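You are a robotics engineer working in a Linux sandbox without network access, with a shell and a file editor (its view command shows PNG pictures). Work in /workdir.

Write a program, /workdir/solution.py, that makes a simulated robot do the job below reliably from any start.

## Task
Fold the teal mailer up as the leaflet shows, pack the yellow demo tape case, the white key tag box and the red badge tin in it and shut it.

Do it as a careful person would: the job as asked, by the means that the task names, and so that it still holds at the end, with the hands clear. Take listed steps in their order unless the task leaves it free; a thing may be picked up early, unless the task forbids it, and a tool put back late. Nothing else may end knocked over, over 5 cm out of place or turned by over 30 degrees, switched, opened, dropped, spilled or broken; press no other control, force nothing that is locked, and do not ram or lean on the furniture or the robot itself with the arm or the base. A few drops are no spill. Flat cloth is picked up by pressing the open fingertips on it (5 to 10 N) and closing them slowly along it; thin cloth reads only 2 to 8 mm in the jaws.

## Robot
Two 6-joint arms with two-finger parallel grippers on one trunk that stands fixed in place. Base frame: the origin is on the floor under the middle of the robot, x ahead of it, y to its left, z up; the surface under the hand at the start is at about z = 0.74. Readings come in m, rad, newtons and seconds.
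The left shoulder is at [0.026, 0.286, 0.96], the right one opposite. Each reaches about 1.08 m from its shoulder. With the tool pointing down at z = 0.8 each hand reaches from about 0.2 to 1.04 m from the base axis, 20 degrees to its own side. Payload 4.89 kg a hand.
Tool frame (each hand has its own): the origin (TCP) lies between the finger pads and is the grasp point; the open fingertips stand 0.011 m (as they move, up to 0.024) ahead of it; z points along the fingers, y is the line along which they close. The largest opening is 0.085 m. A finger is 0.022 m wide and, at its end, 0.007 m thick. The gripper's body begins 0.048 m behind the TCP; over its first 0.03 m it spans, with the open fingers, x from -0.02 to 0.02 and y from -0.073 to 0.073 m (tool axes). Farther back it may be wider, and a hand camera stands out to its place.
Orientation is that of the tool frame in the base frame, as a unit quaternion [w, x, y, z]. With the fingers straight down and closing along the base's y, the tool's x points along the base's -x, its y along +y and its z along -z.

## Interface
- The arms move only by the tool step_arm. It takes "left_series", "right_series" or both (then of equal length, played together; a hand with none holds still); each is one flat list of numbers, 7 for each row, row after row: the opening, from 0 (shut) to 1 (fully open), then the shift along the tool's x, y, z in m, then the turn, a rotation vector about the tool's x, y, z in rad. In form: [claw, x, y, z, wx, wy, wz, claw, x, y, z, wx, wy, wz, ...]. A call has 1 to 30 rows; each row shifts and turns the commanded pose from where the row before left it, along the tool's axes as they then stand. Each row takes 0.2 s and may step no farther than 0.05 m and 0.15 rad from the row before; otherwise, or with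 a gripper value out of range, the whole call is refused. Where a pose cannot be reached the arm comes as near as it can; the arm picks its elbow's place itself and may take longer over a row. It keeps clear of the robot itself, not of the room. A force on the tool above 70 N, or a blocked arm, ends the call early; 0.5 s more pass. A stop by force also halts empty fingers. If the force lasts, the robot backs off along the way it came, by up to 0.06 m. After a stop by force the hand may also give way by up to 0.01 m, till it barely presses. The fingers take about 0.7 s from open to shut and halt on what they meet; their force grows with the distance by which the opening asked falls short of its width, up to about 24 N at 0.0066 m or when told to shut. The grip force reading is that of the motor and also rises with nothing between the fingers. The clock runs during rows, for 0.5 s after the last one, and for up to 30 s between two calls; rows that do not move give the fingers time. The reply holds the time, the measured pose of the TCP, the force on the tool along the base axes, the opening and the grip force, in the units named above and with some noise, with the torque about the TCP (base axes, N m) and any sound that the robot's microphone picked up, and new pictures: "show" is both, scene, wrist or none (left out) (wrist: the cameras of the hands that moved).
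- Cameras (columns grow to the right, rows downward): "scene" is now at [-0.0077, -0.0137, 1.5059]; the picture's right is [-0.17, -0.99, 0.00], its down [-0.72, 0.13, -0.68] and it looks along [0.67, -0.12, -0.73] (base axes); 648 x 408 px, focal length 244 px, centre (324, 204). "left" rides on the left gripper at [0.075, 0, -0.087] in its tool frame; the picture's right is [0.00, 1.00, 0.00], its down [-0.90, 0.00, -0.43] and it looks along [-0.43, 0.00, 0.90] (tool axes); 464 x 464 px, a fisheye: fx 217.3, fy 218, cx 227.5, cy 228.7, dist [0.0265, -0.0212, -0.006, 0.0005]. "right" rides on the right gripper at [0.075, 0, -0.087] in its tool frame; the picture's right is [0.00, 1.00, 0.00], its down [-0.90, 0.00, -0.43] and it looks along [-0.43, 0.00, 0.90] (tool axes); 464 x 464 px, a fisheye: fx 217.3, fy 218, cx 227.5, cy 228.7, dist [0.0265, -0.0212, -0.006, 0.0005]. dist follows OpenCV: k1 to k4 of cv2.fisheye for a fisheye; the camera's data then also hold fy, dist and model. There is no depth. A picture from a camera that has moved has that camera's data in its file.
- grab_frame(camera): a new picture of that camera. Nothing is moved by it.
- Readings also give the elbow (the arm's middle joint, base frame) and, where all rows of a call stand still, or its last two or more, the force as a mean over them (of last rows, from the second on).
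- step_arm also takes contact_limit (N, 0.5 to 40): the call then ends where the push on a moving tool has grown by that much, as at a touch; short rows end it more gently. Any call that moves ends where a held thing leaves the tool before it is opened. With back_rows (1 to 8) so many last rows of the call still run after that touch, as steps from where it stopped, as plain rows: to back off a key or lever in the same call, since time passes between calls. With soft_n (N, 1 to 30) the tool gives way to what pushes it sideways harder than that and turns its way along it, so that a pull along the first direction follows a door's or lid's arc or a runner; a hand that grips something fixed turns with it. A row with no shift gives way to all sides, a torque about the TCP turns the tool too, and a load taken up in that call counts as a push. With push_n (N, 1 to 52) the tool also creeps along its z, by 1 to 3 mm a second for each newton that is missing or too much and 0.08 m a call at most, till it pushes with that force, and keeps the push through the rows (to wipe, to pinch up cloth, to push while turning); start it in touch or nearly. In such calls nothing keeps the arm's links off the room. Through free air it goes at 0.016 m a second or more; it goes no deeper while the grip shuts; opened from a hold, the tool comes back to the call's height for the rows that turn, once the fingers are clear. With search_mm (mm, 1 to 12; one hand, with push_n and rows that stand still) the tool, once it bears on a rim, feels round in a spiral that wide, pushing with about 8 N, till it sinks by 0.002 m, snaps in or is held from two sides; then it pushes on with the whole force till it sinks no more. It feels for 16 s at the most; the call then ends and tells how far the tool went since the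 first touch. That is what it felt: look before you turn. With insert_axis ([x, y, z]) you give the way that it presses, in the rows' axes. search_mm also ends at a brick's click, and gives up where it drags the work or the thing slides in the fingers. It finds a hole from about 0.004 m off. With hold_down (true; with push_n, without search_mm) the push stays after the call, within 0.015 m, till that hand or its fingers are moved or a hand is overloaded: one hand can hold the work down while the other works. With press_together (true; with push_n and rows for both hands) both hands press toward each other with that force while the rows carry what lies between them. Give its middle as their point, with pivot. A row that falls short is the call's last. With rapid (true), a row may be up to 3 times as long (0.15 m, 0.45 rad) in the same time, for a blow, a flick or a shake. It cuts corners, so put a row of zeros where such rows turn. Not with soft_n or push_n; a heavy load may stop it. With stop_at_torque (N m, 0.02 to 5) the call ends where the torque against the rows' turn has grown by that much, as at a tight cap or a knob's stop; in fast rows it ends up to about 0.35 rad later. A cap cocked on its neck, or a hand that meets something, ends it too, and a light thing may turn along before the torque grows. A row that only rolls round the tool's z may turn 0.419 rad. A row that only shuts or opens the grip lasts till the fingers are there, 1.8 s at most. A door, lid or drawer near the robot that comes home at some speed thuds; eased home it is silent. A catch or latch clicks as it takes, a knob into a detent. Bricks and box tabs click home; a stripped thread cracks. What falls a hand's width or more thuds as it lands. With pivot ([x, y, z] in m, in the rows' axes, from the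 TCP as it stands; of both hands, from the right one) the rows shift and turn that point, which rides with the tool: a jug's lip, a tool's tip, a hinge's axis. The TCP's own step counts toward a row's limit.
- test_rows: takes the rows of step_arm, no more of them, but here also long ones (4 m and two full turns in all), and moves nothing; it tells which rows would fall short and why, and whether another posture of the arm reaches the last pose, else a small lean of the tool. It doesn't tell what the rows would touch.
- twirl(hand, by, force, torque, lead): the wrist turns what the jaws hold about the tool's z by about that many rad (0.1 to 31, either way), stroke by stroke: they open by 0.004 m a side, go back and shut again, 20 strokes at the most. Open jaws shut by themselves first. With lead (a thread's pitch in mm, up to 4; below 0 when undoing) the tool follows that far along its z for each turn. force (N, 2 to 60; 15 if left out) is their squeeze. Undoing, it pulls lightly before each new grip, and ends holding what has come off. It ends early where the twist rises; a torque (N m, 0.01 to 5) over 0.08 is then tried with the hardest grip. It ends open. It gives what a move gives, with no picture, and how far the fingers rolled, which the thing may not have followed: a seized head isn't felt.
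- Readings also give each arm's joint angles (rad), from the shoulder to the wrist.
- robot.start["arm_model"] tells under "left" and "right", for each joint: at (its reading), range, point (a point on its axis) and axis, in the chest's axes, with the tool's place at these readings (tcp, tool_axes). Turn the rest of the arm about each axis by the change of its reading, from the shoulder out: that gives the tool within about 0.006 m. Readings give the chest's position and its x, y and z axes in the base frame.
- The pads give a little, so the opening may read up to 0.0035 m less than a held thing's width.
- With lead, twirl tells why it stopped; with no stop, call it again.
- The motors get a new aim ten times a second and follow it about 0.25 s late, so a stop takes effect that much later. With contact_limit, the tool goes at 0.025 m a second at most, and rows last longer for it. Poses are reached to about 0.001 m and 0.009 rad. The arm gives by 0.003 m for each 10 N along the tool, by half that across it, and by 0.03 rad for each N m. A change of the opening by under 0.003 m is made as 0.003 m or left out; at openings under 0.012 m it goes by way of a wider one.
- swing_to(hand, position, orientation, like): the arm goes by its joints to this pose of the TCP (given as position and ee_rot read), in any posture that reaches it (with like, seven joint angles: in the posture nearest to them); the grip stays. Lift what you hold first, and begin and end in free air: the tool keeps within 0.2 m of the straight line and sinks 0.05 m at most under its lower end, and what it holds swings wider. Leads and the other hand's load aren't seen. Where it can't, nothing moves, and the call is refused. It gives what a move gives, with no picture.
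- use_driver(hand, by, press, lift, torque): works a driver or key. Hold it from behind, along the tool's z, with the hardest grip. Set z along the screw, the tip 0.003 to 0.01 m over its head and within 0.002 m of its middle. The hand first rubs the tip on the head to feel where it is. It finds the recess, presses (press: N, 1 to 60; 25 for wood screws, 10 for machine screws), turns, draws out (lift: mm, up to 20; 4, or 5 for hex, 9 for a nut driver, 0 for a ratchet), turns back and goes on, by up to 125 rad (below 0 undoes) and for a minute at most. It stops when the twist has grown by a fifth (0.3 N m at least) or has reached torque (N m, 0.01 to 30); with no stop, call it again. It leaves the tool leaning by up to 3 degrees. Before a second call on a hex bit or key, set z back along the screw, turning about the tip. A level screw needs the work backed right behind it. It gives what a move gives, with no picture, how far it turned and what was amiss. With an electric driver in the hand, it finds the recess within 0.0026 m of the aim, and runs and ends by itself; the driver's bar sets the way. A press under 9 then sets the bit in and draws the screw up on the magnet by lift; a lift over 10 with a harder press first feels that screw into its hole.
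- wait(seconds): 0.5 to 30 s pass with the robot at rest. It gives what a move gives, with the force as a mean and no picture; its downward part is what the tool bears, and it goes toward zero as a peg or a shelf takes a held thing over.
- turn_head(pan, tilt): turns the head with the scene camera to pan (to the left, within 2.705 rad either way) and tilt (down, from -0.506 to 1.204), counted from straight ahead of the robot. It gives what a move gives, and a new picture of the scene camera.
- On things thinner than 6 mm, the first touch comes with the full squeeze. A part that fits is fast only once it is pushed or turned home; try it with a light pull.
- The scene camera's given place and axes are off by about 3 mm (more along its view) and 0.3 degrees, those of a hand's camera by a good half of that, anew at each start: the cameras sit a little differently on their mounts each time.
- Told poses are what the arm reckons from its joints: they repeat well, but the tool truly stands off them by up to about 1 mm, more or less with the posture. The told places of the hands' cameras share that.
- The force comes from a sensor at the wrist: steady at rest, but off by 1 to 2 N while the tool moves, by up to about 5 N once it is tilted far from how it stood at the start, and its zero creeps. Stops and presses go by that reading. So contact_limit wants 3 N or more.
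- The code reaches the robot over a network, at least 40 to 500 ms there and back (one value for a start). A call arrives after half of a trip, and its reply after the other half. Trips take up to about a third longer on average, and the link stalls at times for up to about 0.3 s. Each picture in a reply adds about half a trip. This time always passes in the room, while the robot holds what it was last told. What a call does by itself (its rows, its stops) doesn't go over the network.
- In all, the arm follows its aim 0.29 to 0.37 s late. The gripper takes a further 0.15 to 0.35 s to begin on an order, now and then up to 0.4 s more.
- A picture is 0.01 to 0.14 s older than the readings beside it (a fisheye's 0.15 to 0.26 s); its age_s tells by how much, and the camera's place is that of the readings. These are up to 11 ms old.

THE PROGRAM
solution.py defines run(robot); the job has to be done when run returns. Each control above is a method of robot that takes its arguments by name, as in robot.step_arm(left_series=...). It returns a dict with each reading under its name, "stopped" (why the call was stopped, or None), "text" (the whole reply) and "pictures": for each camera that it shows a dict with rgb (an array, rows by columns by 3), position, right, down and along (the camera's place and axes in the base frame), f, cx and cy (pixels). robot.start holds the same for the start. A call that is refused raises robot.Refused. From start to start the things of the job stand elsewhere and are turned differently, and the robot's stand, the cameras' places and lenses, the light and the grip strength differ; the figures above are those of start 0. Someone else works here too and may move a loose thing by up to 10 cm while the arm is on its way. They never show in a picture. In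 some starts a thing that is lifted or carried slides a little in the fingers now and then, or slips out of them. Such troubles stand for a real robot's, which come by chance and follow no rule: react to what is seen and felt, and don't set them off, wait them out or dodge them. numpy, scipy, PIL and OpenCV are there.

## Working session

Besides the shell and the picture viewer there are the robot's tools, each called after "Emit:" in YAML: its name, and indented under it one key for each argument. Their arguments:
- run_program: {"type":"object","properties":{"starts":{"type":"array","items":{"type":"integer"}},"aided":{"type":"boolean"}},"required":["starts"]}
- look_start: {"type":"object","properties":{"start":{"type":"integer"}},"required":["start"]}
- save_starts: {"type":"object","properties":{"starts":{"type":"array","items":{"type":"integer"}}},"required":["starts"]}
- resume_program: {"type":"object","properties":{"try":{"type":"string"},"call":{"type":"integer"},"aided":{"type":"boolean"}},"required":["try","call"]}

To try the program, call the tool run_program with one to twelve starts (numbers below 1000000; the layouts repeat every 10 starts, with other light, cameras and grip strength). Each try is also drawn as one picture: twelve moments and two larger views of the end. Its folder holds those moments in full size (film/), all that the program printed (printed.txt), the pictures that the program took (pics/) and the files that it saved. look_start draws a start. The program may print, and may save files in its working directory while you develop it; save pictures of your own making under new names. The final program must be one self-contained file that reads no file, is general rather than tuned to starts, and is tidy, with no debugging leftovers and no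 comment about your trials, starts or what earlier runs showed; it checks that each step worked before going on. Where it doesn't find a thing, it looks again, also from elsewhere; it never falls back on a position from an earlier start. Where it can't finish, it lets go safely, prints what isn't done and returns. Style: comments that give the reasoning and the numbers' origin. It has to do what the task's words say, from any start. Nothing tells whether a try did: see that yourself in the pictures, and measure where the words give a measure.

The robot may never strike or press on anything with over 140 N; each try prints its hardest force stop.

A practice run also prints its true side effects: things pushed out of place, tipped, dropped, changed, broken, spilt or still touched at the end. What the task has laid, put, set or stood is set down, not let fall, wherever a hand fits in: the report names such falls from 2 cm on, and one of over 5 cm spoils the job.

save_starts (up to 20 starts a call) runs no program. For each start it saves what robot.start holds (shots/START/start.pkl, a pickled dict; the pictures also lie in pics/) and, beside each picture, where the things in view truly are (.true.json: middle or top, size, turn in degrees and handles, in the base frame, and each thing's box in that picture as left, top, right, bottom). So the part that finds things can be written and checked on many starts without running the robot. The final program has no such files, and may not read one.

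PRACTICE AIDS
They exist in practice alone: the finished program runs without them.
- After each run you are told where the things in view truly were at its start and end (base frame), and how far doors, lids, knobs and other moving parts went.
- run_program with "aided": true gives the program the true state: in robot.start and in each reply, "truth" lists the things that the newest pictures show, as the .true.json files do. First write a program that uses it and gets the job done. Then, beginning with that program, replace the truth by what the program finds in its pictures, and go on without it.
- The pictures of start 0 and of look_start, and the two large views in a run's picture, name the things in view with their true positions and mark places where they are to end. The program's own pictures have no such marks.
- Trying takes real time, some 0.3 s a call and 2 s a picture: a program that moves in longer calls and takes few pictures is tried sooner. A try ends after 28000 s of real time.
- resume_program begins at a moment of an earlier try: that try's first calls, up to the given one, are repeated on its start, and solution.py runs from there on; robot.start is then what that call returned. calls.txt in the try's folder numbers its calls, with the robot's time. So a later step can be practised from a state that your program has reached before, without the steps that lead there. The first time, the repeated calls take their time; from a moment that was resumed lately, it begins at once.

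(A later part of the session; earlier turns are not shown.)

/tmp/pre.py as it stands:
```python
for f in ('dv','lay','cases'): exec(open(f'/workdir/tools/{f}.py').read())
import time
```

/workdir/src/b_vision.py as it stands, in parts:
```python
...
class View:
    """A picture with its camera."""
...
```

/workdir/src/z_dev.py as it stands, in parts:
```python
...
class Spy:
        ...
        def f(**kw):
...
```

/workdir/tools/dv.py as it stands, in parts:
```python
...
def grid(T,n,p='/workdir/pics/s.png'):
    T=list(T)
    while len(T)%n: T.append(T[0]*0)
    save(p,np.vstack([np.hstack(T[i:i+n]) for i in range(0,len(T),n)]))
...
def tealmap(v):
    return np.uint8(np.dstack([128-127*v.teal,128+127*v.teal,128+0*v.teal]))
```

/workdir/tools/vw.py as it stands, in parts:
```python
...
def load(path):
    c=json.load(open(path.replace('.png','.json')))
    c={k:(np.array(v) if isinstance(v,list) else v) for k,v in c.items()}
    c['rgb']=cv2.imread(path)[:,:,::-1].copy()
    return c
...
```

Emit:
run_program:
  starts: [71,74,109,132]
  aided: true

```text
start 71: the program ran to its end; ended at 854 s after 443 calls; force stops 0; side effects: none; picture: runs/077_start71/film.png
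truly, at the start (base frame, m): teal mailer middle [0.788, -0.257, 0.741], turned -115.0 degrees; yellow demo tape case middle [0.89, 0.075, 0.783], turned -90.0 degrees; teal mailer inside top [0.792, -0.258, 0.743], turned -115.0 degrees; white key tag box middle [0.707, 0.029, 0.757], turned 59.0 degrees; red badge tin middle [0.81, 0.075, 0.758], turned -90.0 degrees; teal mailer right front ear middle [0.655, -0.324, 0.741], turned to -0.0 degrees (shut 90.0, open 0.0); teal mailer right wall top middle [0.718, -0.41, 0.741], turned to 0.0 degrees (shut 90.0, open 0.0); teal mailer right inner wall middle [0.702, -0.444, 0.741], turned to 0.0 degrees (shut 90.0, open 0.0); teal mailer right outer wall middle [0.734, -0.374, 0.741], turned to -0.0 degrees (shut 90.0, open 0.0); teal mailer front wall middle [0.702, -0.218, 0.741], turned to 0.0 degrees (shut 90.0, open 0.0); teal mailer right back ear middle [0.824, -0.401, 0.741], turned to 0.0 degrees (shut 90.0, open 0.0); red patch plug middle [0.912, 0.258, 0.754], turned -90.0 degrees; order board middle [0.8, 0.075, 0.744], turned -90.0 degrees; green patch plug middle [0.912, 0.218, 0.754], turned -90.0 degrees; blue patch plug middle [0.912, 0.298, 0.754], turned -90.0 degrees; yellow patch plug middle [0.912, 0.178, 0.754], turned -90.0 degrees
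truly, at the end (base frame, m): teal mailer left wall top middle [0.704, -0.111, 0.812], turned to 90.7 degrees (shut 90.0, open 0.0); teal mailer right wall top middle [0.709, -0.292, 0.813], turned to 89.8 degrees (shut 90.0, open 0.0); order board middle [0.8, 0.075, 0.744], turned -90.0 degrees; teal mailer left outer wall middle [0.704, -0.108, 0.777], turned to 89.6 degrees (shut 90.0, open 0.0); teal mailer left lid wing middle [0.705, -0.119, 0.787], turned to 89.1 degrees (shut 90.0, open 0.0); teal mailer right outer wall middle [0.709, -0.295, 0.777], turned to 89.6 degrees (shut 90.0, open 0.0); teal mailer right lid wing middle [0.709, -0.284, 0.787], turned to 89.1 degrees (shut 90.0, open 0.0); teal mailer lid middle [0.707, -0.201, 0.813], turned to 88.8 degrees (shut 90.0, open 0.0); teal mailer back wall middle [0.765, -0.2, 0.777], turned to 90.5 degrees (shut 90.0, open 0.0); yellow patch plug middle [0.912, 0.178, 0.754], turned -90.0 degrees; teal mailer tuck flap middle [0.65, -0.203, 0.782], turned to 90.8 degrees (shut 90.0, open 0.0); teal mailer front wall middle [0.647, -0.203, 0.777], turned to 89.6 degrees (shut 90.0, open 0.0); green patch plug middle [0.912, 0.218, 0.754], turned -90.0 degrees; red patch plug middle [0.912, 0.258, 0.754], turned -90.0 degrees; blue patch plug middle [0.912, 0.298, 0.754], turned -90.0 degrees; yellow patch lead middle [1.045, 0.178, 0.752]
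truly, parts that move: teal mailer right front ear turns from 90 (shut) to 0 (open) degrees: -0 at the start, -17.1 to 164.3 on the way, 89.5 at the end; teal mailer right wall top turns from 90 (shut) to 0 (open) degrees: 0 at the start, -1.2 to 99.6 on the way, 89.8 at the end; teal mailer right inner wall turns from 90 (shut) to 0 (open) degrees: 0 at the start, 0 to 110.1 on the way, 89.6 at the end; teal mailer right outer wall turns from 90 (shut) to 0 (open) degrees: -0 at the start, -0 to 90.3 on the way, 89.6 at the end; teal mailer front wall turns from 90 (shut) to 0 (open) degrees: 0 at the start, -2.3 to 144.1 on the way, 89.6 at the end; teal mailer right back ear turns from 90 (shut) to 0 (open) degrees: 0 at the start, -76.2 to 148.5 on the way, 89.5 at the end; teal mailer left front ear turns from 90 (shut) to 0 (open) degrees: -0 at the start, -17.1 to 168 on the way, 89.7 at the end; teal mailer left outer wall turns from 90 (shut) to 0 (open) degrees: -0 at the start, -0 to 90.3 on the way, 89.6 at the end
The mailer is folded, packed and shut.

start 74: the program ran to its end; ended at 854 s after 434 calls; force stops 0; side effects: none; picture: runs/077_start74/film.png
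truly, at the start (base frame, m): teal mailer middle [0.774, -0.175, 0.741], turned -131.0 degrees; yellow demo tape case middle [0.89, 0.125, 0.783], turned -90.0 degrees; teal mailer inside top [0.777, -0.177, 0.743], turned -131.0 degrees; white key tag box middle [0.689, 0.08, 0.757], turned -114.0 degrees; red badge tin middle [0.81, 0.125, 0.758], turned -90.0 degrees; teal mailer right wall top middle [0.663, -0.301, 0.741], turned to 0.0 degrees (shut 90.0, open 0.0); teal mailer right inner wall middle [0.638, -0.329, 0.741], turned to 0.0 degrees (shut 90.0, open 0.0); teal mailer right outer wall middle [0.689, -0.271, 0.741], turned to -0.0 degrees (shut 90.0, open 0.0); teal mailer right back ear middle [0.767, -0.323, 0.741], turned to 0.0 degrees (shut 90.0, open 0.0); teal mailer right front ear middle [0.628, -0.2, 0.741], turned to -0.0 degrees (shut 90.0, open 0.0); teal mailer right lid wing middle [0.843, -0.38, 0.741], turned to 0.0 degrees (shut 90.0, open 0.0); teal mailer back wall middle [0.846, -0.237, 0.741], turned to -0.0 degrees (shut 90.0, open 0.0); teal mailer front wall middle [0.704, -0.112, 0.741], turned to 0.0 degrees (shut 90.0, open 0.0); order board middle [0.8, 0.125, 0.744], turned -90.0 degrees; teal mailer lid middle [0.915, -0.299, 0.741], turned to -0.0 degrees (shut 90.0, open 0.0); teal mailer left front ear middle [0.782, -0.026, 0.741], turned to -0.0 degrees (shut 90.0, open 0.0)
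truly, at the end (base frame, m): teal mailer right wall top middle [0.711, -0.29, 0.812], turned to 91.7 degrees (shut 90.0, open 0.0); teal mailer left wall top middle [0.708, -0.11, 0.812], turned to 91.5 degrees (shut 90.0, open 0.0); teal mailer right outer wall middle [0.711, -0.294, 0.777], turned to 89.6 degrees (shut 90.0, open 0.0); teal mailer left outer wall middle [0.708, -0.106, 0.777], turned to 89.6 degrees (shut 90.0, open 0.0); teal mailer right lid wing middle [0.711, -0.282, 0.787], turned to 89.7 degrees (shut 90.0, open 0.0); teal mailer left lid wing middle [0.709, -0.119, 0.787], turned to 91.3 degrees (shut 90.0, open 0.0); order board middle [0.8, 0.125, 0.744], turned -90.0 degrees; teal mailer lid middle [0.711, -0.2, 0.813], turned to 88.8 degrees (shut 90.0, open 0.0); teal mailer back wall middle [0.768, -0.199, 0.777], turned to 90.5 degrees (shut 90.0, open 0.0); teal mailer tuck flap middle [0.654, -0.201, 0.782], turned to 90.8 degrees (shut 90.0, open 0.0); teal mailer front wall middle [0.65, -0.201, 0.777], turned to 89.6 degrees (shut 90.0, open 0.0); yellow patch plug middle [0.912, 0.228, 0.754], turned -90.0 degrees; green patch plug middle [0.912, 0.268, 0.754], turned -90.0 degrees; blue t-shirt middle [1.027, -0.623, 0.774], its own corners (two of the hem, then the upper outer ends) [[1.027, -0.692, 0.742], [1.027, -0.636, 0.741], [1.121, -0.596, 0.741], [0.945, -0.683, 0.745]], the middle of its top edge [1.032, -0.532, 0.741], 21% lying open; red patch plug middle [0.912, 0.308, 0.754], turned -90.0 degrees; yellow patch lead middle [1.045, 0.228, 0.752]
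truly, parts that move: teal mailer right wall top turns from 90 (shut) to 0 (open) degrees: 0 at the start, -1.2 to 98.8 on the way, 91.7 at the end; teal mailer right inner wall turns from 90 (shut) to 0 (open) degrees: 0 at the start, 0 to 99.7 on the way, 87.7 at the end; teal mailer right outer wall turns from 90 (shut) to 0 (open) degrees: -0 at the start, -0 to 90.3 on the way, 89.6 at the end; teal mailer right back ear turns from 90 (shut) to 0 (open) degrees: 0 at the start, -77.4 to 145.5 on the way, 89.5 at the end; teal mailer right front ear turns from 90 (shut) to 0 (open) degrees: -0 at the start, -24.3 to 166.5 on the way, 89.5 at the end; teal mailer right lid wing turns from 90 (shut) to 0 (open) degrees: 0 at the start, 0 to 153.4 on the way, 89.7 at the end; teal mailer back wall turns from 90 (shut) to 0 (open) degrees: -0 at the start, -1.1 to 162.2 on the way, 90.5 at the end; teal mailer front wall turns from 90 (shut) to 0 (open) degrees: 0 at the start, -2.5 to 146.9 on the way, 89.6 at the end
The mailer is folded, packed and shut.

start 109: the program ran to its end; ended at 833 s after 432 calls; force stops 0; side effects: none; picture: runs/077_start109/film.png
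truly, at the start (base frame, m): teal mailer middle [0.707, -0.2, 0.741], turned -78.0 degrees; yellow demo tape case middle [0.875, 0.123, 0.783], turned -89.0 degrees; teal mailer inside top [0.711, -0.199, 0.743], turned -78.0 degrees; white key tag box middle [0.69, 0.075, 0.757], turned 152.0 degrees; red badge tin middle [0.795, 0.121, 0.758], turned -89.0 degrees; teal mailer front wall middle [0.615, -0.219, 0.741], turned to -0.0 degrees (shut 90.0, open 0.0); teal mailer right front ear middle [0.639, -0.333, 0.741], turned to -0.0 degrees (shut 90.0, open 0.0); teal mailer right outer wall middle [0.733, -0.326, 0.741], turned to -0.0 degrees (shut 90.0, open 0.0); teal mailer right wall top middle [0.74, -0.364, 0.741], turned to 0.0 degrees (shut 90.0, open 0.0); teal mailer left front ear middle [0.592, -0.104, 0.741], turned to -0.0 degrees (shut 90.0, open 0.0); teal mailer right inner wall middle [0.748, -0.402, 0.741], turned to 0.0 degrees (shut 90.0, open 0.0); teal mailer back wall middle [0.8, -0.181, 0.741], turned to -0.0 degrees (shut 90.0, open 0.0); teal mailer right back ear middle [0.821, -0.295, 0.741], turned to 0.0 degrees (shut 90.0, open 0.0); teal mailer left outer wall middle [0.681, -0.074, 0.741], turned to -0.0 degrees (shut 90.0, open 0.0); teal mailer left wall top middle [0.673, -0.035, 0.741], turned to 0.0 degrees (shut 90.0, open 0.0); teal mailer left back ear middle [0.775, -0.067, 0.741], turned to 0.0 degrees (shut 90.0, open 0.0)
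truly, at the end (base frame, m): teal mailer left wall top middle [0.719, -0.115, 0.812], turned to 90.5 degrees (shut 90.0, open 0.0); teal mailer right wall top middle [0.709, -0.295, 0.812], turned to 92.0 degrees (shut 90.0, open 0.0); teal mailer left outer wall middle [0.719, -0.111, 0.777], turned to 89.6 degrees (shut 90.0, open 0.0); teal mailer left lid wing middle [0.719, -0.123, 0.787], turned to 90.3 degrees (shut 90.0, open 0.0); teal mailer right outer wall middle [0.709, -0.298, 0.777], turned to 89.6 degrees (shut 90.0, open 0.0); teal mailer right lid wing middle [0.71, -0.286, 0.787], turned to 90.7 degrees (shut 90.0, open 0.0); order board middle [0.785, 0.121, 0.744], turned -89.0 degrees; teal mailer lid middle [0.715, -0.205, 0.813], turned to 88.7 degrees (shut 90.0, open 0.0); teal mailer back wall middle [0.772, -0.208, 0.777], turned to 90.5 degrees (shut 90.0, open 0.0); teal mailer tuck flap middle [0.658, -0.202, 0.782], turned to 90.9 degrees (shut 90.0, open 0.0); teal mailer front wall middle [0.655, -0.201, 0.777], turned to 89.5 degrees (shut 90.0, open 0.0); yellow patch plug middle [0.912, 0.228, 0.754], turned -90.0 degrees; green patch plug middle [0.912, 0.268, 0.754], turned -90.0 degrees; blue t-shirt middle [1.027, -0.623, 0.774], its own corners (two of the hem, then the upper outer ends) [[1.027, -0.692, 0.742], [1.027, -0.636, 0.741], [1.121, -0.596, 0.741], [0.945, -0.683, 0.745]], the middle of its top edge [1.032, -0.532, 0.741], 21% lying open; red patch plug middle [0.912, 0.308, 0.754], turned -90.0 degrees; yellow patch lead middle [1.045, 0.228, 0.752]
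truly, parts that move: teal mailer front wall turns from 90 (shut) to 0 (open) degrees: -0 at the start, -2.6 to 147.4 on the way, 89.5 at the end; teal mailer right front ear turns from 90 (shut) to 0 (open) degrees: -0 at the start, -25.8 to 168 on the way, 89.5 at the end; teal mailer right outer wall turns from 90 (shut) to 0 (open) degrees: -0 at the start, -0 to 90.3 on the way, 89.6 at the end; teal mailer right wall top turns from 90 (shut) to 0 (open) degrees: 0 at the start, -1.2 to 99.5 on the way, 92 at the end; teal mailer left front ear turns from 90 (shut) to 0 (open) degrees: -0 at the start, -25.8 to 163.6 on the way, 90 at the end; teal mailer right inner wall turns from 90 (shut) to 0 (open) degrees: 0 at the start, 0 to 107.9 on the way, 87.4 at the end; teal mailer back wall turns from 90 (shut) to 0 (open) degrees: -0 at the start, -1 to 162.2 on the way, 90.5 at the end; teal mailer right back ear turns from 90 (shut) to 0 (open) degrees: 0 at the start, -77.4 to 147.5 on the way, 89.6 at the end
The mailer is folded, packed and shut.

start 132: the program ran to its end; ended at 846 s after 404 calls; force stops 0; side effects: none; picture: runs/077_start132/film.png
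truly, at the start (base frame, m): teal mailer middle [0.652, -0.195, 0.741], turned -114.0 degrees; yellow demo tape case middle [0.74, 0.125, 0.783], turned -90.0 degrees; teal mailer inside top [0.655, -0.197, 0.743], turned -114.0 degrees; white key tag box middle [0.556, 0.08, 0.757], turned 178.0 degrees; red badge tin middle [0.66, 0.125, 0.758], turned -90.0 degrees; teal mailer right wall top middle [0.583, -0.348, 0.741], turned to 0.0 degrees (shut 90.0, open 0.0); teal mailer right inner wall middle [0.567, -0.383, 0.741], turned to 0.0 degrees (shut 90.0, open 0.0); teal mailer right outer wall middle [0.599, -0.313, 0.741], turned to -0.0 degrees (shut 90.0, open 0.0); teal mailer right front ear middle [0.519, -0.263, 0.741], turned to -0.0 degrees (shut 90.0, open 0.0); teal mailer right back ear middle [0.689, -0.34, 0.741], turned to 0.0 degrees (shut 90.0, open 0.0); order board middle [0.65, 0.125, 0.744], turned -90.0 degrees; teal mailer front wall middle [0.566, -0.157, 0.741], turned to 0.0 degrees (shut 90.0, open 0.0); teal mailer back wall middle [0.738, -0.234, 0.741], turned to -0.0 degrees (shut 90.0, open 0.0); teal mailer right lid wing middle [0.778, -0.371, 0.741], turned to 0.0 degrees (shut 90.0, open 0.0); yellow patch plug middle [0.762, 0.228, 0.754], turned -90.0 degrees; green patch plug middle [0.762, 0.268, 0.754], turned -90.0 degrees
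truly, at the end (base frame, m): teal mailer right wall top middle [0.691, -0.291, 0.812], turned to 91.6 degrees (shut 90.0, open 0.0); teal mailer left wall top middle [0.692, -0.11, 0.812], turned to 91.7 degrees (shut 90.0, open 0.0); teal mailer right outer wall middle [0.691, -0.294, 0.777], turned to 89.6 degrees (shut 90.0, open 0.0); teal mailer right lid wing middle [0.692, -0.282, 0.787], turned to 90.5 degrees (shut 90.0, open 0.0); teal mailer left outer wall middle [0.692, -0.107, 0.777], turned to 89.6 degrees (shut 90.0, open 0.0); teal mailer left lid wing middle [0.693, -0.119, 0.787], turned to 90.4 degrees (shut 90.0, open 0.0); order board middle [0.65, 0.125, 0.744], turned -90.0 degrees; teal mailer lid middle [0.693, -0.2, 0.813], turned to 88.9 degrees (shut 90.0, open 0.0); yellow patch plug middle [0.762, 0.228, 0.754], turned -90.0 degrees; teal mailer back wall middle [0.75, -0.201, 0.777], turned to 90.4 degrees (shut 90.0, open 0.0); blue t-shirt middle [0.877, -0.623, 0.774], its own corners (two of the hem, then the upper outer ends) [[0.877, -0.692, 0.742], [0.877, -0.636, 0.741], [0.971, -0.596, 0.741], [0.795, -0.683, 0.745]], the middle of its top edge [0.882, -0.532, 0.741], 21% lying open; teal mailer tuck flap middle [0.636, -0.2, 0.782], turned to 90.7 degrees (shut 90.0, open 0.0); teal mailer front wall middle [0.632, -0.2, 0.777], turned to 89.7 degrees (shut 90.0, open 0.0); green patch plug middle [0.762, 0.268, 0.754], turned -90.0 degrees; yellow patch lead middle [0.895, 0.228, 0.752]; green patch lead middle [0.895, 0.268, 0.752]
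truly, parts that move: teal mailer right wall top turns from 90 (shut) to 0 (open) degrees: 0 at the start, -1.2 to 99.3 on the way, 91.6 at the end; teal mailer right inner wall turns from 90 (shut) to 0 (open) degrees: 0 at the start, 0 to 110 on the way, 87.8 at the end; teal mailer right outer wall turns from 90 (shut) to 0 (open) degrees: -0 at the start, -0 to 90.3 on the way, 89.6 at the end; teal mailer right front ear turns from 90 (shut) to 0 (open) degrees: -0 at the start, -27.8 to 166.4 on the way, 89.5 at the end; teal mailer right back ear turns from 90 (shut) to 0 (open) degrees: 0 at the start, -76.9 to 150 on the way, 89.5 at the end; teal mailer front wall turns from 90 (shut) to 0 (open) degrees: 0 at the start, -2.3 to 148.5 on the way, 89.7 at the end; teal mailer back wall turns from 90 (shut) to 0 (open) degrees: -0 at the start, -1.2 to 162 on the way, 90.4 at the end; teal mailer right lid wing turns from 90 (shut) to 0 (open) degrees: 0 at the start, 0 to 153.6 on the way, 90.5 at the end
The mailer is folded, packed and shut.
```

```bash
cd /workdir; cp -r src bak/src_077; for s in 71 74 109 132; do echo == $s; grep -E 'search|refine|survey|EXC|~ truth|heard.*(thud|crack)' runs/077_start$s/log.txt | cut -c1-150; grep '  S' runs/077_start$s/log.txt | tail -1 | sed 's/.*\[(/[(/'; grep -oE 'match [0-9.]+' runs/077_start$s/log.txt | sort | head -3 | tr '\n' ' '; echo; done
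```

```text
== 71
  V #5 search yellow demo tape case 0.71 err [-2.3 -3.9  0.5 -1.2] (109, 17, 69) tilt 0 7.3s
  V #5 search white key tag box 0.82 err [-0.  -3.7  0.5  2.2] (74, 40, 17) tilt 0 4.7s
  V #5 search red badge tin 0.95 err [-1.8 -1.7  0.  -0. ] (54, 54, 18) tilt 0 0.4s
  V #5 search order board 1.01 err [-0.  -2.5  0.5  0.5] (140, 260, 9) tilt 0 3.2s
  V survey edge [598.7   0.4 740. ] -90.0 board [800.   72.5 740. ] -89.5 true [800.  75. 744.] work [ 636.7 -272.6  740. ]
     ~ truth teal mailer [ 788. -257.  741.] -> [ 706. -285.  742.] -87.0 tilt 0
     ~ truth teal mailer [ 706. -285.  742.] -> [ 637. -278.  742.] -90.0 tilt 0
     ~ truth teal mailer [ 639. -277.  742.] -> [ 618. -274.  742.] -90.0 tilt 0
     ~ truth teal mailer [ 617. -272.  742.] -> [ 696. -272.  742.] -90.0 tilt 0
     ~ truth teal mailer [ 696. -272.  742.] -> [ 696. -199.  742.] -90.0 tilt 0
  V #197 search yellow demo tape case 0.87 err [-2.  -1.9  0.5  0. ] (109, 17, 69) tilt 0 3.9s
  V #204 refine yellow demo tape case 0.86 err [0.2 1.8 0.5 0. ] (109, 17, 69) tilt 0 1.4s
     ~ truth yellow demo tape case [890.  75. 784.] -> [890.  75. 823.] -90.0 tilt 0
     ~ truth yellow demo tape case [890.  75. 823.] -> [680.  75. 875.] -90.0 tilt 0
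     ~ truth yellow demo tape case [680.  75. 875.] -> [ 667. -203.  874.] -90.0 tilt 0
     ~ truth yellow demo tape case [ 667. -203.  863.] -> [ 667. -203.  789.] -90.0 tilt 0
  V #229 search yellow demo tape case 1.07 err [-0.   2.  -0.4 -1.2] (109, 17, 69) tilt 0 1.2s
  V #240 search white key tag box 0.96 err [-1.3 -2.5  0.5 -0.2] (74, 40, 17) tilt 0 2.6s
  V #247 refine white key tag box 0.97 err [-1.3  1.3  0.5  1. ] (74, 40, 17) tilt 0 1.0s
     ~ truth white key tag box [707.  29. 759.] -> [706.  29. 799.] 59.0 tilt 0
     ~ truth white key tag box [706.  29. 799.] -> [681.  39. 850.] 89.0 tilt 0
     ~ truth white key tag box [681.  40. 850.] -> [ 690. -200.  849.] 90.0 tilt 0
     ~ truth white key tag box [ 690. -200.  850.] -> [ 711. -201.  838.] 90.0 tilt 0
     ~ truth white key tag box [ 711. -201.  838.] -> [ 714. -201.  751.] 90.0 tilt 0
  V #273 search white key tag box 1.13 err [ 1.   1.5 -0.4  0. ] (74, 40, 17) tilt 0 0.9s
     ~ truth white key tag box [ 714. -202.  752.] -> [ 714. -202.  792.] 90.0 tilt 0
     ~ truth white key tag box [ 714. -202.  792.] -> [ 714. -202.  850.] 90.0 tilt 0
     ~ truth white key tag box [ 714. -202.  850.] -> [ 688. -200.  850.] 90.0 tilt 0
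     ~ truth white key tag box [ 688. -200.  850.] -> [ 708. -200.  838.] 90.0 tilt 0
     ~ truth white key tag box [ 708. -200.  838.] -> [ 713. -200.  764.] 90.0 tilt 0
     ~ truth white key tag box [ 713. -200.  764.] -> [ 713. -200.  751.] 90.0 tilt 0
  V #302 search white key tag box 1.14 err [ 0.5  1.5 -0.4  0. ] (74, 40, 17) tilt 0 1.1s
  V #313 search red badge tin 1.11 err [-1.5 -2.   0.  -0. ] (54, 54, 18) tilt 0 0.7s
  V #320 refine red badge tin 1.06 err [-1.5  0.3  0.  -0. ] (54, 54, 18) tilt 0 0.4s
     ~ truth red badge tin [810.  76. 758.] -> [810.  76. 798.] -90.0 tilt 0
     ~ truth red badge tin [810.  76. 798.] -> [681.  76. 849.] -90.0 tilt 0
     ~ truth red badge tin [681.  76. 849.] -> [ 692. -199.  849.] -90.0 tilt 0
     ~ truth red badge tin [ 692. -199.  849.] -> [ 712. -199.  837.] -90.0 tilt 0
     ~ truth red badge tin [ 712. -199.  837.] -> [ 717. -200.  781.] -90.0 tilt 0
     ~ truth red badge tin [ 717. -200.  781.] -> [ 717. -199.  769.] -90.0 tilt 0
  V #345 search red badge tin 1.04 err [ 0.2  1.2 -0.9 -0. ] (54, 54, 18) tilt 0 0.5s
[('case', [3.0, -30.0, 38.0], 0, 0), ('box', [-1.0, 16.0, 11.0], 180, 0), ('tin', [-1.0, 20.0, 29.0], 1, 0)]
match 0.87 match 0.91 match 0.92 
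== 74
  V #5 search yellow demo tape case 0.80 err [-0.1 -0.2  0.5 -1.2] (109, 17, 69) tilt 0 7.3s
  V #5 search white key tag box 0.87 err [ 0.6 -1.   0.5  1.5] (74, 40, 17) tilt 0 5.0s
  V #5 search red badge tin 0.72 err [-1.1 -0.2  0.  -0. ] (54, 54, 18) tilt 0 0.4s
  V #5 search order board 1.01 err [-3.1 -1.   0.5  0.5] (140, 260, 9) tilt 0 3.4s
  V survey edge [601.5  -0.5 740. ] -90.0 board [796.9 124.  740. ] -89.5 true [800. 125. 744.] work [ 639.5 -221.1  740. ]
     ~ truth teal mailer [ 774. -175.  741.] -> [ 681. -204.  741.] -107.0 tilt 0
     ~ truth teal mailer [ 681. -204.  742.] -> [ 677. -232.  742.] -96.0 tilt 0
     ~ truth teal mailer [ 677. -232.  742.] -> [ 640. -225.  742.] -90.0 tilt 0
     ~ truth teal mailer [ 644. -224.  742.] -> [ 619. -221.  742.] -90.0 tilt 0
     ~ truth teal mailer [ 620. -221.  742.] -> [ 700. -221.  742.] -90.0 tilt 0
     ~ truth teal mailer [ 700. -221.  742.] -> [ 700. -201.  742.] -90.0 tilt 0
  V #216 search yellow demo tape case 0.89 err [-1.3  1.   0.5 -1.2] (109, 17, 69) tilt 0 4.1s
  V #223 refine yellow demo tape case 0.84 err [1.7 0.2 0.5 0. ] (109, 17, 69) tilt 0 1.5s
     ~ truth yellow demo tape case [894. 125. 784.] -> [893. 125. 823.] -91.0 tilt 1
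     ~ truth yellow demo tape case [893. 125. 823.] -> [688. 126. 875.] -91.0 tilt 1
     ~ truth yellow demo tape case [689. 126. 874.] -> [ 673. -200.  875.] -90.0 tilt 1
     ~ truth yellow demo tape case [ 673. -200.  863.] -> [ 673. -200.  789.] -90.0 tilt 1
  V #248 search yellow demo tape case 1.10 err [ 1.3 -1.2  0.2 -1.2] (109, 17, 69) tilt 0 1.3s
  V #259 search white key tag box 1.07 err [-0.6  0.3  0.5  0.2] (74, 40, 17) tilt 0 2.8s
  V #266 refine white key tag box 1.02 err [-1.3  1.   0.5  0.2] (74, 40, 17) tilt 0 1.0s
     ~ truth white key tag box [689.  80. 758.] -> [689.  80. 797.] -114.0 tilt 0
     ~ truth white key tag box [689.  80. 797.] -> [688.  81. 848.] -90.0 tilt 0
     ~ truth white key tag box [688.  81. 848.] -> [ 698. -199.  850.] -90.0 tilt 0
     ~ truth white key tag box [ 698. -199.  850.] -> [ 718. -200.  838.] -90.0 tilt 0
     ~ truth white key tag box [ 718. -200.  838.] -> [ 722. -200.  764.] -90.0 tilt 0
     ~ truth white key tag box [ 722. -200.  764.] -> [ 722. -200.  752.] -90.0 tilt 0
  V #291 search white key tag box 1.07 err [ 1.  -1.3  0.2  0. ] (74, 40, 17) tilt 0 1.1s
  V #302 search red badge tin 0.98 err [-1.6 -0.5  0.  -0. ] (54, 54, 18) tilt 0 0.8s
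  V #309 refine red badge tin 0.91 err [-0.8  0.2  0.  -0. ] (54, 54, 18) tilt 0 0.4s
     ~ truth red badge tin [810. 125. 758.] -> [811. 124. 798.] -90.0 tilt 0
     ~ truth red badge tin [811. 124. 798.] -> [688. 125. 849.] -90.0 tilt 0
     ~ truth red badge tin [688. 125. 850.] -> [ 696. -201.  850.] -90.0 tilt 0
     ~ truth red badge tin [ 696. -201.  850.] -> [ 716. -200.  838.] -90.0 tilt 0
     ~ truth red badge tin [ 716. -200.  838.] -> [ 720. -201.  781.] -90.0 tilt 0
     ~ truth red badge tin [ 720. -201.  781.] -> [ 720. -201.  769.] -90.0 tilt 0
  V #334 search red badge tin 1.08 err [ 0.7 -0.3 -0.3 -0. ] (54, 54, 18) tilt 0 0.5s
[('case', [-0.0, -28.0, 38.0], -1, 0), ('box', [-1.0, 21.0, 11.0], 0, 0), ('tin', [-1.0, 19.0, 29.0], 0, 0)]
match 0.91 match 0.92 match 0.92 
== 109
  V #5 search yellow demo tape case 0.63 err [ 1.9 -0.9  0.5  0.2] (109, 17, 69) tilt 0 7.2s
  V #5 search white key tag box 0.85 err [ 2.4 -4.   0.5  0.5] (74, 40, 17) tilt 0 4.8s
  V #5 search red badge tin 0.50 err [ 3.2 -2.   0.   0. ] (54, 54, 18) tilt 0 0.4s
  V #5 search order board 0.95 err [ 1.2 -4.2  0.5 -0.5] (140, 260, 9) tilt 0 3.6s
  V survey edge [602.6   0.3 740. ] -90.0 board [786.2 116.8 740. ] -89.5 true [785. 121. 744.] work [ 640.6 -228.3  740. ]
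     ~ truth teal mailer [ 707. -200.  741.] -> [ 641. -226.  742.] -90.0 tilt 0
     ~ truth teal mailer [ 649. -228.  742.] -> [ 620. -230.  742.] -90.0 tilt 0
     ~ truth teal mailer [ 620. -230.  742.] -> [ 699. -230.  741.] -90.0 tilt 0
     ~ truth teal mailer [ 699. -230.  741.] -> [ 700. -202.  741.] -90.0 tilt 0
  V #187 search yellow demo tape case 0.79 err [ 2.2 -1.9  0.5  0.2] (109, 17, 69) tilt 0 4.2s
  V #194 refine yellow demo tape case 0.72 err [ 0.5 -2.5  0.5  0.2] (109, 17, 69) tilt 0 1.5s
     ~ truth yellow demo tape case [876. 123. 784.] -> [876. 123. 823.] -89.0 tilt 1
     ~ truth yellow demo tape case [876. 123. 823.] -> [700. 129. 875.] -92.0 tilt 1
     ~ truth yellow demo tape case [700. 129. 875.] -> [ 675. -199.  873.] -92.0 tilt 1
     ~ truth yellow demo tape case [ 675. -199.  873.] -> [ 675. -199.  861.] -92.0 tilt 1
     ~ truth yellow demo tape case [ 675. -199.  861.] -> [ 676. -199.  788.] -92.0 tilt 1
  V #219 search yellow demo tape case 1.10 err [-1.1 -0.8  0.4  0.8] (109, 17, 69) tilt 0 1.3s
  V #230 search white key tag box 1.08 err [ 3.3 -2.6  0.5  0.5] (74, 40, 17) tilt 0 2.8s
  V #237 refine white key tag box 1.02 err [ 2.5  0.5  0.5 -0.8] (74, 40, 17) tilt 0 1.2s
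     ~ truth white key tag box [691.  74. 760.] -> [691.  74. 799.] 152.0 tilt 0
     ~ truth white key tag box [691.  74. 799.] -> [695.  76. 850.] 89.0 tilt 0
     ~ truth white key tag box [695.  76. 850.] -> [ 696. -203.  850.] 89.0 tilt 0
     ~ truth white key tag box [ 696. -203.  850.] -> [ 716. -204.  838.] 89.0 tilt 0
     ~ truth white key tag box [ 716. -204.  838.] -> [ 721. -204.  765.] 89.0 tilt 0
     ~ truth white key tag box [ 721. -204.  765.] -> [ 720. -204.  752.] 89.0 tilt 0
  V #262 search white key tag box 1.10 err [-0.4 -2.1  0.4  0.8] (74, 40, 17) tilt 0 1.0s
  V #273 search red badge tin 0.79 err [ 2.5 -3.2  0.   0. ] (54, 54, 18) tilt 0 0.8s
  V #280 refine red badge tin 0.77 err [ 2.5 -1.   0.   0. ] (54, 54, 18) tilt 0 0.4s
     ~ truth red badge tin [795. 121. 758.] -> [729. 130. 758.] -86.0 tilt 0
  V #294 search red badge tin 1.16 err [ 3.  -1.4  0.   0. ] (54, 54, 18) tilt 0 0.7s
  V #301 refine red badge tin 1.07 err [ 2.5 -0.6  0.   0. ] (54, 54, 18) tilt 0 0.4s
     ~ truth red badge tin [720. 131. 758.] -> [720. 131. 798.] -86.0 tilt 0
     ~ truth red badge tin [720. 131. 798.] -> [697. 132. 850.] -86.0 tilt 0
     ~ truth red badge tin [697. 132. 849.] -> [ 696. -203.  850.] -86.0 tilt 0
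     ~ truth red badge tin [ 696. -203.  851.] -> [ 716. -204.  838.] -86.0 tilt 0
     ~ truth red badge tin [ 716. -204.  838.] -> [ 721. -204.  782.] -86.0 tilt 0
     ~ truth red badge tin [ 721. -204.  782.] -> [ 720. -204.  769.] -86.0 tilt 0
  V #326 search red badge tin 1.09 err [ 0.4 -2.1 -0.1  0. ] (54, 54, 18) tilt 0 0.5s
[('case', [-3.0, -25.0, 38.0], -1, 0), ('box', [2.0, 17.0, 11.0], 180, 0), ('tin', [2.0, 17.0, 29.0], 6, 0)]
match 0.77 match 0.77 match 0.77 
== 132
  V #5 search yellow demo tape case 0.75 err [-0.6  2.2  0.5  0. ] (109, 17, 69) tilt 0 7.3s
  V #5 search white key tag box 0.74 err [-1.9  2.9  0.5  0.8] (74, 40, 17) tilt 0 4.6s
  V #5 search red badge tin 0.80 err [-0.9  2.1  0.  -0. ] (54, 54, 18) tilt 0 0.4s
  V #5 search order board 0.94 err [ 0.1  2.9  0.5 -1. ] (140, 260, 9) tilt 0 3.3s
  V survey edge [450.1  -0.8 740. ] -90.0 board [650.1 127.9 740. ] -91.0 true [650. 125. 744.] work [ 488.2 -218.4  740. ]
     ~ truth teal mailer [ 652. -195.  741.] -> [ 513. -227.  742.] -90.0 tilt 0
     ~ truth teal mailer [ 513. -227.  742.] -> [ 488. -221.  742.] -90.0 tilt 0
     ~ truth teal mailer [ 491. -220.  742.] -> [ 468. -219.  742.] -90.0 tilt 0
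     ~ truth teal mailer [ 467. -218.  742.] -> [ 547. -218.  742.] -90.0 tilt 0
     ~ truth teal mailer [ 547. -218.  742.] -> [ 683. -201.  742.] -90.0 tilt 0
  V #188 search yellow demo tape case 0.90 err [-1.1  4.9  0.5  0. ] (109, 17, 69) tilt 0 4.1s
  V #195 refine yellow demo tape case 0.85 err [ 1.1 -1.1  0.5 -1.2] (109, 17, 69) tilt 0 1.5s
     ~ truth yellow demo tape case [743. 125. 784.] -> [743. 124. 824.] -92.0 tilt 0
     ~ truth yellow demo tape case [743. 124. 824.] -> [672. 126. 875.] -91.0 tilt 0
     ~ truth yellow demo tape case [672. 126. 875.] -> [ 654. -200.  875.] -91.0 tilt 0
     ~ truth yellow demo tape case [ 654. -200.  874.] -> [ 653. -200.  862.] -91.0 tilt 0
     ~ truth yellow demo tape case [ 653. -200.  862.] -> [ 654. -201.  789.] -91.0 tilt 0
  V #220 search yellow demo tape case 1.14 err [ 2.  -0.3  0.4 -0.2] (109, 17, 69) tilt 0 1.3s
  V #231 search white key tag box 1.01 err [0.6 2.7 0.5 2. ] (74, 40, 17) tilt 0 3.0s
  V #238 refine white key tag box 0.89 err [ 2.1 -0.4  0.5 -0.5] (74, 40, 17) tilt 0 1.1s
     ~ truth white key tag box [556.  80. 758.] -> [556.  80. 798.] 178.0 tilt 0
     ~ truth white key tag box [556.  80. 798.] -> [669.  80. 849.] -90.0 tilt 1
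     ~ truth white key tag box [669.  80. 849.] -> [ 678. -200.  848.] -90.0 tilt 1
     ~ truth white key tag box [ 678. -200.  847.] -> [ 698. -201.  835.] -90.0 tilt 1
     ~ truth white key tag box [ 698. -201.  835.] -> [ 702. -201.  762.] -90.0 tilt 1
  V #263 search white key tag box 1.14 err [ 2.7 -2.2  0.4  0. ] (74, 40, 17) tilt 0 1.1s
  V #274 search red badge tin 1.15 err [-1.4  3.4  0.  -0. ] (54, 54, 18) tilt 0 0.7s
  V #281 refine red badge tin 1.05 err [-0.7  2.6  0.  -0. ] (54, 54, 18) tilt 0 0.5s
     ~ truth red badge tin [660. 129. 759.] -> [660. 128. 799.] -90.0 tilt 0
     ~ truth red badge tin [660. 128. 799.] -> [670. 128. 850.] -90.0 tilt 0
     ~ truth red badge tin [670. 128. 850.] -> [ 678. -201.  849.] -90.0 tilt 0
     ~ truth red badge tin [ 678. -201.  849.] -> [ 699. -201.  837.] -90.0 tilt 0
     ~ truth red badge tin [ 699. -201.  837.] -> [ 703. -201.  781.] -90.0 tilt 0
     ~ truth red badge tin [ 703. -201.  781.] -> [ 704. -201.  769.] -90.0 tilt 0
  V #306 search red badge tin 1.08 err [ 1.5 -1.4 -0.1 -0. ] (54, 54, 18) tilt 0 0.5s
[('case', [-1.0, -30.0, 38.0], -1, 0), ('box', [0.0, 19.0, 11.0], 0, 0), ('tin', [-1.0, 20.0, 29.0], 0, 0)]
match 0.83 match 0.88 match 0.91 
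```

```bash
cd /workdir && awk '/V #247 refine/,/V #302 search/' runs/077_start71/log.txt | cut -c1-210 | head -42; echo ......; awk '/V #280 refine/,/V #326 search/' runs/077_start109/log.txt | cut -c1-200 | head -26; echo ....; grep -E '^==|match 0\.[0-8]' runs/077_start109/log.txt | cut -c1-190; grep -E 'match 0\.[0-8]' runs/077_start132/log.txt runs/077_start71/log.txt | cut -c1-200
```

```text
  V #247 refine white key tag box 0.97 err [-1.3  1.3  0.5  1. ] (74, 40, 17) tilt 0 1.0s
#249 t528 l [-232.2    7.4   42. ] F [-0.5 -0.5  0.5] gap 85.3 
#250 t530 l [-230.1   10.7   14.1] F [-0.8  0.5  0.5] gap 85.3 
#251 t533 l [-230.    11.    13.3] F [-0.7  0.4 -0.3] gap 72.9 
     ~ truth white key tag box [707.  29. 759.] -> [706.  29. 799.] 59.0 tilt 0
#252 t534 l [-229.7   10.4   53.3] F [-0.2  0.5  0.1] gap 72.9 
     ~ truth white key tag box [706.  29. 799.] -> [681.  39. 850.] 89.0 tilt 0
#253 t536 l [-239.8  -15.2  104.4] F [-0.3  0.6 -0.2] gap 72.9 
#254 t537 r [215.5  59.7 160.2] F [ 1.1  0.9 -1.2] 
  V #256 mailer True match 0.97 seen err [-2.   0.2 -0.7 -0.4] used [ 1.  -1.3 -0.7  0. ] lid 2/0.5, Bwall 89/89.3 0.1s
     ~ truth white key tag box [681.  40. 850.] -> [ 690. -200.  849.] 90.0 tilt 0
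#257 t541 l [  0.1  -5.7 103.6] F [-0.3  0.1  0.5] gap 72.9 
#258 t542 r [215.4  59.8 160.2] F [ 0.8  1.  -0.8] 
  V #260 mailer True match 0.95 seen err [-1.5 -0.3 -0.7 -0.2] used [ 1.  -1.3 -0.7  0. ] lid 2/0.5, Bwall 89/89.3 0.1s
     ~ truth white key tag box [ 690. -200.  850.] -> [ 711. -201.  838.] 90.0 tilt 0
#261 t544 l [ 0.5 14.6 91.8] F [-0.3 -0.4  0.1] gap 72.9 
     ~ truth white key tag box [ 711. -201.  838.] -> [ 714. -201.  751.] 90.0 tilt 0
#262 t548 l [ 0.6 20.3 21.2] F [-3.6 -2.7 12.9] gap 36.3 stopped in row 15 (left hand): the held thing left the tool
#264 t550 l [  0.9   7.7 104. ] F [-0.5  0.3 -0.5] stopped in row 2 (left hand): the held thing left the tool
#266 t552 l [  1.    7.3 109.5] F [-0.3 -0.6  0.2] 
#267 t556 l [-19.8 -11.5 105.2] F [0.  0.3 0.5] 
#270 t558 l [ 29.9 -12.1 105.3] F [-0.5  0.8 -0.7] 
#273 t561 l [-219.4  -14.8  149.7] F [-0.1 -0.1  0.1] 
  V #273 search white key tag box 1.13 err [ 1.   1.5 -0.4  0. ] (74, 40, 17) tilt 0 0.9s
#274 t563 r [215.5  59.9 160.2] F [ 0.8  0.6 -1. ] 
  V #276 mailer True match 0.92 seen err [-1.5  0.7 -0.7 -0.6] used [-1.  -2.3 -0.7  0. ] lid 2/0.4, Bwall 89/89.4 0.1s
#278 t568 l [ 1.9  7.6 98.7] F [-0.1  0.1  0.8] gap 84.8 
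#279 t570 l [ 1.4 17.  34.2] F [-0.3 -0.1  1. ] gap 84.8 
#280 t572 l [ 1.4 20.9  6.7] F [-0.7  0.   1.4] gap 84.8 
#281 t574 l [ 1.4 20.6  5.8] F [-0.2  0.2  0.9] gap 72.5 
     ~ truth white key tag box [ 714. -202.  752.] -> [ 714. -202.  792.] 90.0 tilt 0
#282 t575 l [ 1.6 20.9 45.9] F [-0.6  0.1 -0.1] gap 72.5 
     ~ truth white key tag box [ 714. -202.  792.] -> [ 714. -202.  850.] 90.0 tilt 0
#283 t576 l [  1.6  20.8 102.9] F [-0.8 -0.7  0.4] gap 72.5 
#284 t577 r [215.4  59.9 160.2] F [ 1.3  0.9 -1.7] 
  V #286 mailer True match 0.93 seen err [-1.5  0.7 -0.7 -0.6] used [-1.  -2.3 -0.7  0. ] lid 2/0.4, Bwall 89/89.4 0.1s
     ~ truth white key tag box [ 714. -202.  850.] -> [ 688. -200.  850.] 90.0 tilt 0
#287 t579 l [ -0.6  -4.6 103.1] F [0.1 0.3 0.6] gap 72.5 
#288 t580 r [215.4  59.9 160.1] F [ 1.2  0.2 -1.4] 
  V #290 mailer True match 0.95 seen err [-1.5  1.7 -0.7 -1.1] used [-1.  -2.3 -0.7  0. ] lid 2/0.4, Bwall 89/89.4 0.1s
     ~ truth white key tag box [ 688. -200.  850.] -> [ 708. -200.  838.] 90.0 tilt 0
#291 t583 l [ 0.1 15.6 91.2] F [-0.6 -0.1  0.7] gap 72.5 
......
  V #280 refine red badge tin 0.77 err [ 2.5 -1.   0.   0. ] (54, 54, 18) tilt 0 0.4s
     ~ truth red badge tin [795. 121. 758.] -> [729. 130. 758.] -86.0 tilt 0
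#282 t568 l [-326.2   80.2   40.2] F [0.9 0.6 0.3] gap 78.4 
#283 t570 l [-326.3   83.7   11.6] F [0.6 1.2 0.4] gap 78.4 
#284 t571 l [-326.1   84.7    9.7] F [-0.5 -0.9  5. ] 
#285 t573 l [-326.    84.2   12. ] F [1.1 0.1 0. ] gap 78.4 
#286 t574 l [-326.7   73.    90.3] F [ 0.5  0.3 -0.9] gap 78.4 
#287 t576 l [-326.8   73.   239. ] F [ 0.4  0.1 -0.6] gap 78.4 
#288 t577 l [-496.8   50.1  287.4] F [ 0.6  0.  -0.9] gap 85.1 
#292 t581 l [-326.7   84.4  287.1] F [-0.2  0.4  0.4] gap 85.1 
  V #294 search red badge tin 1.16 err [ 3.  -1.4  0.   0. ] (54, 54, 18) tilt 0 0.7s
#295 t584 r [214.3  60.4 160.9] F [ 0.8 -0.2 -1.2] 
  V #297 mailer True match 0.90 seen err [-0.5  5.7  0.1 -2.8] used [ 2.5  1.1  0.1 -0.7] lid 2/-1.4, Bwall 89/89.3 0.1s
#299 t588 l [-334.1   -3.   103.9] F [0.6 1.  0.4] gap 78.4 
  V #301 refine red badge tin 1.07 err [ 2.5 -0.6  0.   0. ] (54, 54, 18) tilt 0 0.4s
#303 t591 l [-335.2    4.9   40.9] F [-0.6  0.8  0.8] gap 78.4 
#304 t593 l [-334.8    9.2   11.9] F [0.4 0.6 1.4] gap 78.4 
#305 t596 l [-334.7    8.9   11.5] F [-0.2  0.9 -0.2] gap 54.1 
     ~ truth red badge tin [720. 131. 758.] -> [720. 131. 798.] -86.0 tilt 0
#306 t597 l [-334.7    9.    51.4] F [ 0.6  0.5 -0.5] gap 54.1 
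     ~ truth red badge tin [720. 131. 798.] -> [697. 132. 850.] -86.0 tilt 0
#307 t598 l [-334.9  -14.2  103.1] F [0.4 0.4 0. ] gap 54.1 
#308 t599 r [214.7  60.4 160.8] F [ 1.1  0.1 -1. ] 
  V #310 mailer True match 0.89 seen err [-1.5  5.2  0.1 -2.6] used [ 2.5  1.1  0.1 -0.7] lid 2/-1.4, Bwall 89/89.3 0.1s
     ~ truth red badge tin [697. 132. 849.] -> [ 696. -203.  850.] -86.0 tilt 0
#311 t604 l [  0.1  -5.7 103.8] F [-0.   0.2 -0.9] gap 54.1 
....
== find the mailer, the table edge and the order board
== draw the blank to the table edge
== fold up the back and front walls
== fold in the ears
  V #76 mailer True match 0.88 seen err [-2.  -1.   0.1 -0.4] used [ 0.  -1.   0.1 -0.4] Bwall 98/96.5 0.1s
  V #83 mailer True match 0.87 seen err [-3.  -1.   0.1 -0.4] used [ 0.  -1.   0.1 -0.4] Bwall 93/92.2, RFear 98/99.2 0.1s
  V #90 mailer True match 0.88 seen err [-2.5 -1.   0.1 -0.4] used [ 0.  -1.   0.1 -0.4] RBear 87/86.7, Bwall 90/89.6 0.1s
== fold and lock the side walls
== pack the yellow demo tape case
  V #207 mailer True match 0.83 seen err [-0.4  6.2  0.1 -3.4] used [ 1.5  4.1  0.1 -1.7] lid 4/0.7, Bwall 89/89.4 0.1s
  V #222 mailer True match 0.83 seen err [-2.5  4.2  0.1 -2.1] used [ 1.5  4.1  0.1 -1.7] lid 3/0.7, Bwall 89/89.4 0.1s
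== pack the white key tag box
  V #250 mailer True match 0.84 seen err [ 0.   4.6  0.1 -2.4] used [ 1.5  4.1  0.1 -1.7] lid 4/0.7, Bwall 89/89.4 0.1s
  V #265 mailer True match 0.83 seen err [-0.4  8.2  0.1 -3.9] used [ 2.5  1.1  0.1 -0.7] lid 2/-1.4, Bwall 89/89.3 0.2s
== pack the red badge tin
  V #276 mailer True match 0.89 seen err [ 0.5  6.2  0.1 -2.9] used [ 2.5  1.1  0.1 -0.7] lid 2/-1.4, Bwall 89/89.3 0.1s
  V #310 mailer True match 0.89 seen err [-1.5  5.2  0.1 -2.6] used [ 2.5  1.1  0.1 -0.7] lid 2/-1.4, Bwall 89/89.3 0.1s
  V #314 mailer True match 0.84 seen err [ 0.5  5.2  0.1 -2.9] used [ 2.5  1.1  0.1 -0.7] lid 2/-1.4, Bwall 89/89.3 0.2s
  V #329 mailer True match 0.89 seen err [-0.5  5.2  0.1 -2.2] used [ 2.5  1.1  0.1 -0.7] lid 2/-1.4, Bwall 89/89.3 0.1s
== fold the wings and the flap of the lid
  V #348 mailer True match 0.83 seen err [-0.   3.6  0.1 -0.2] used [-0.   1.6  0.1 -0.2] Lwing 104/90.7, lid 1/-1.3, Bwall 89/89.3 0.1s
  V #369 mailer False match 0.77 seen err [-0.   5.6  0.1 -0.1] used [-0.   3.6  0.1 -0.1] Rwing 89/91.1, lid 14/-1.4, Bwall 89/89.5 0.1s
  V #369 mailer False match 0.79 seen err [ 0.5  7.1  0.1 -2.3] used [-0.   3.6  0.1 -0.1] Rwing 88/91.1, lid 13/-1.4, Bwall 89/89.5 0.2s
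  V #384 mailer False match 0.77 seen err [-0.   5.6  0.1 -0.1] used [-0.   3.6  0.1 -0.1] flap 8/41.9, lid 10/-0.2, Bwall 89/89.4 0.1s
  V #384 mailer False match 0.77 seen err [-0.   5.6  0.1 -0.1] used [-0.   3.6  0.1 -0.1] flap 8/41.9, lid 10/-0.2, Bwall 89/89.4 0.1s
  V #387 mailer True match 0.89 seen err [-0.   3.6  0.1 -0.1] used [-0.   3.6  0.1 -0.1] flap 36/41.9, lid 6/-0.2, Bwall 89/89.4 0.1s
== shut the lid
runs/077_start132/log.txt:  V #328 mailer True match 0.83 seen err [ 2.   3.5  0.1 -0.2] used [ 2.   0.   0.1 -0.2] Bwall 89/89.6, lid 2/-1.3, Lwing 88/90.7 0.1s
runs/077_start132/log.txt:  V #375 mailer True match 0.88 seen err [2.5 4.  0.1 1.9] used [0.  1.  0.1 0. ] Bwall 89/89.6, lid 2/0.1 0.1s
runs/077_start71/log.txt:  V #367 mailer True match 0.87 seen err [-0.  -0.3 -0.7  0. ] used [-0.  -1.3 -0.7  0. ] lid 1/-1.2, Lwing 88/88.7, Bwall 89/89.6 0.1s
```

```bash
cd /workdir && cat > /tmp/i.py <<'E'
exec(open('/tmp/pre.py').read())
T=[]
for run,ns in (('109',(207,369,384,387,348)),('132',(328,))):
    d=f'/workdir/runs/077_start{run}'
    fs=[f for f in sorted(glob.glob(d+'/pics/*.png')) if not f.split('/')[-1].startswith('000') and 'scene' not in f]
    G={json.loads(l)['n']:f for l,f in zip(open(d+'/truth.txt'),fs)}
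    for n in ns:
        v=View(load(G[n])); T+=[cv2.resize(x,(380,380),interpolation=cv2.INTER_AREA) for x in (np.uint8(v.rgb),tealmap(v))]
grid(T,4)
E
python3 /tmp/i.py
```

```text
(no output)
```

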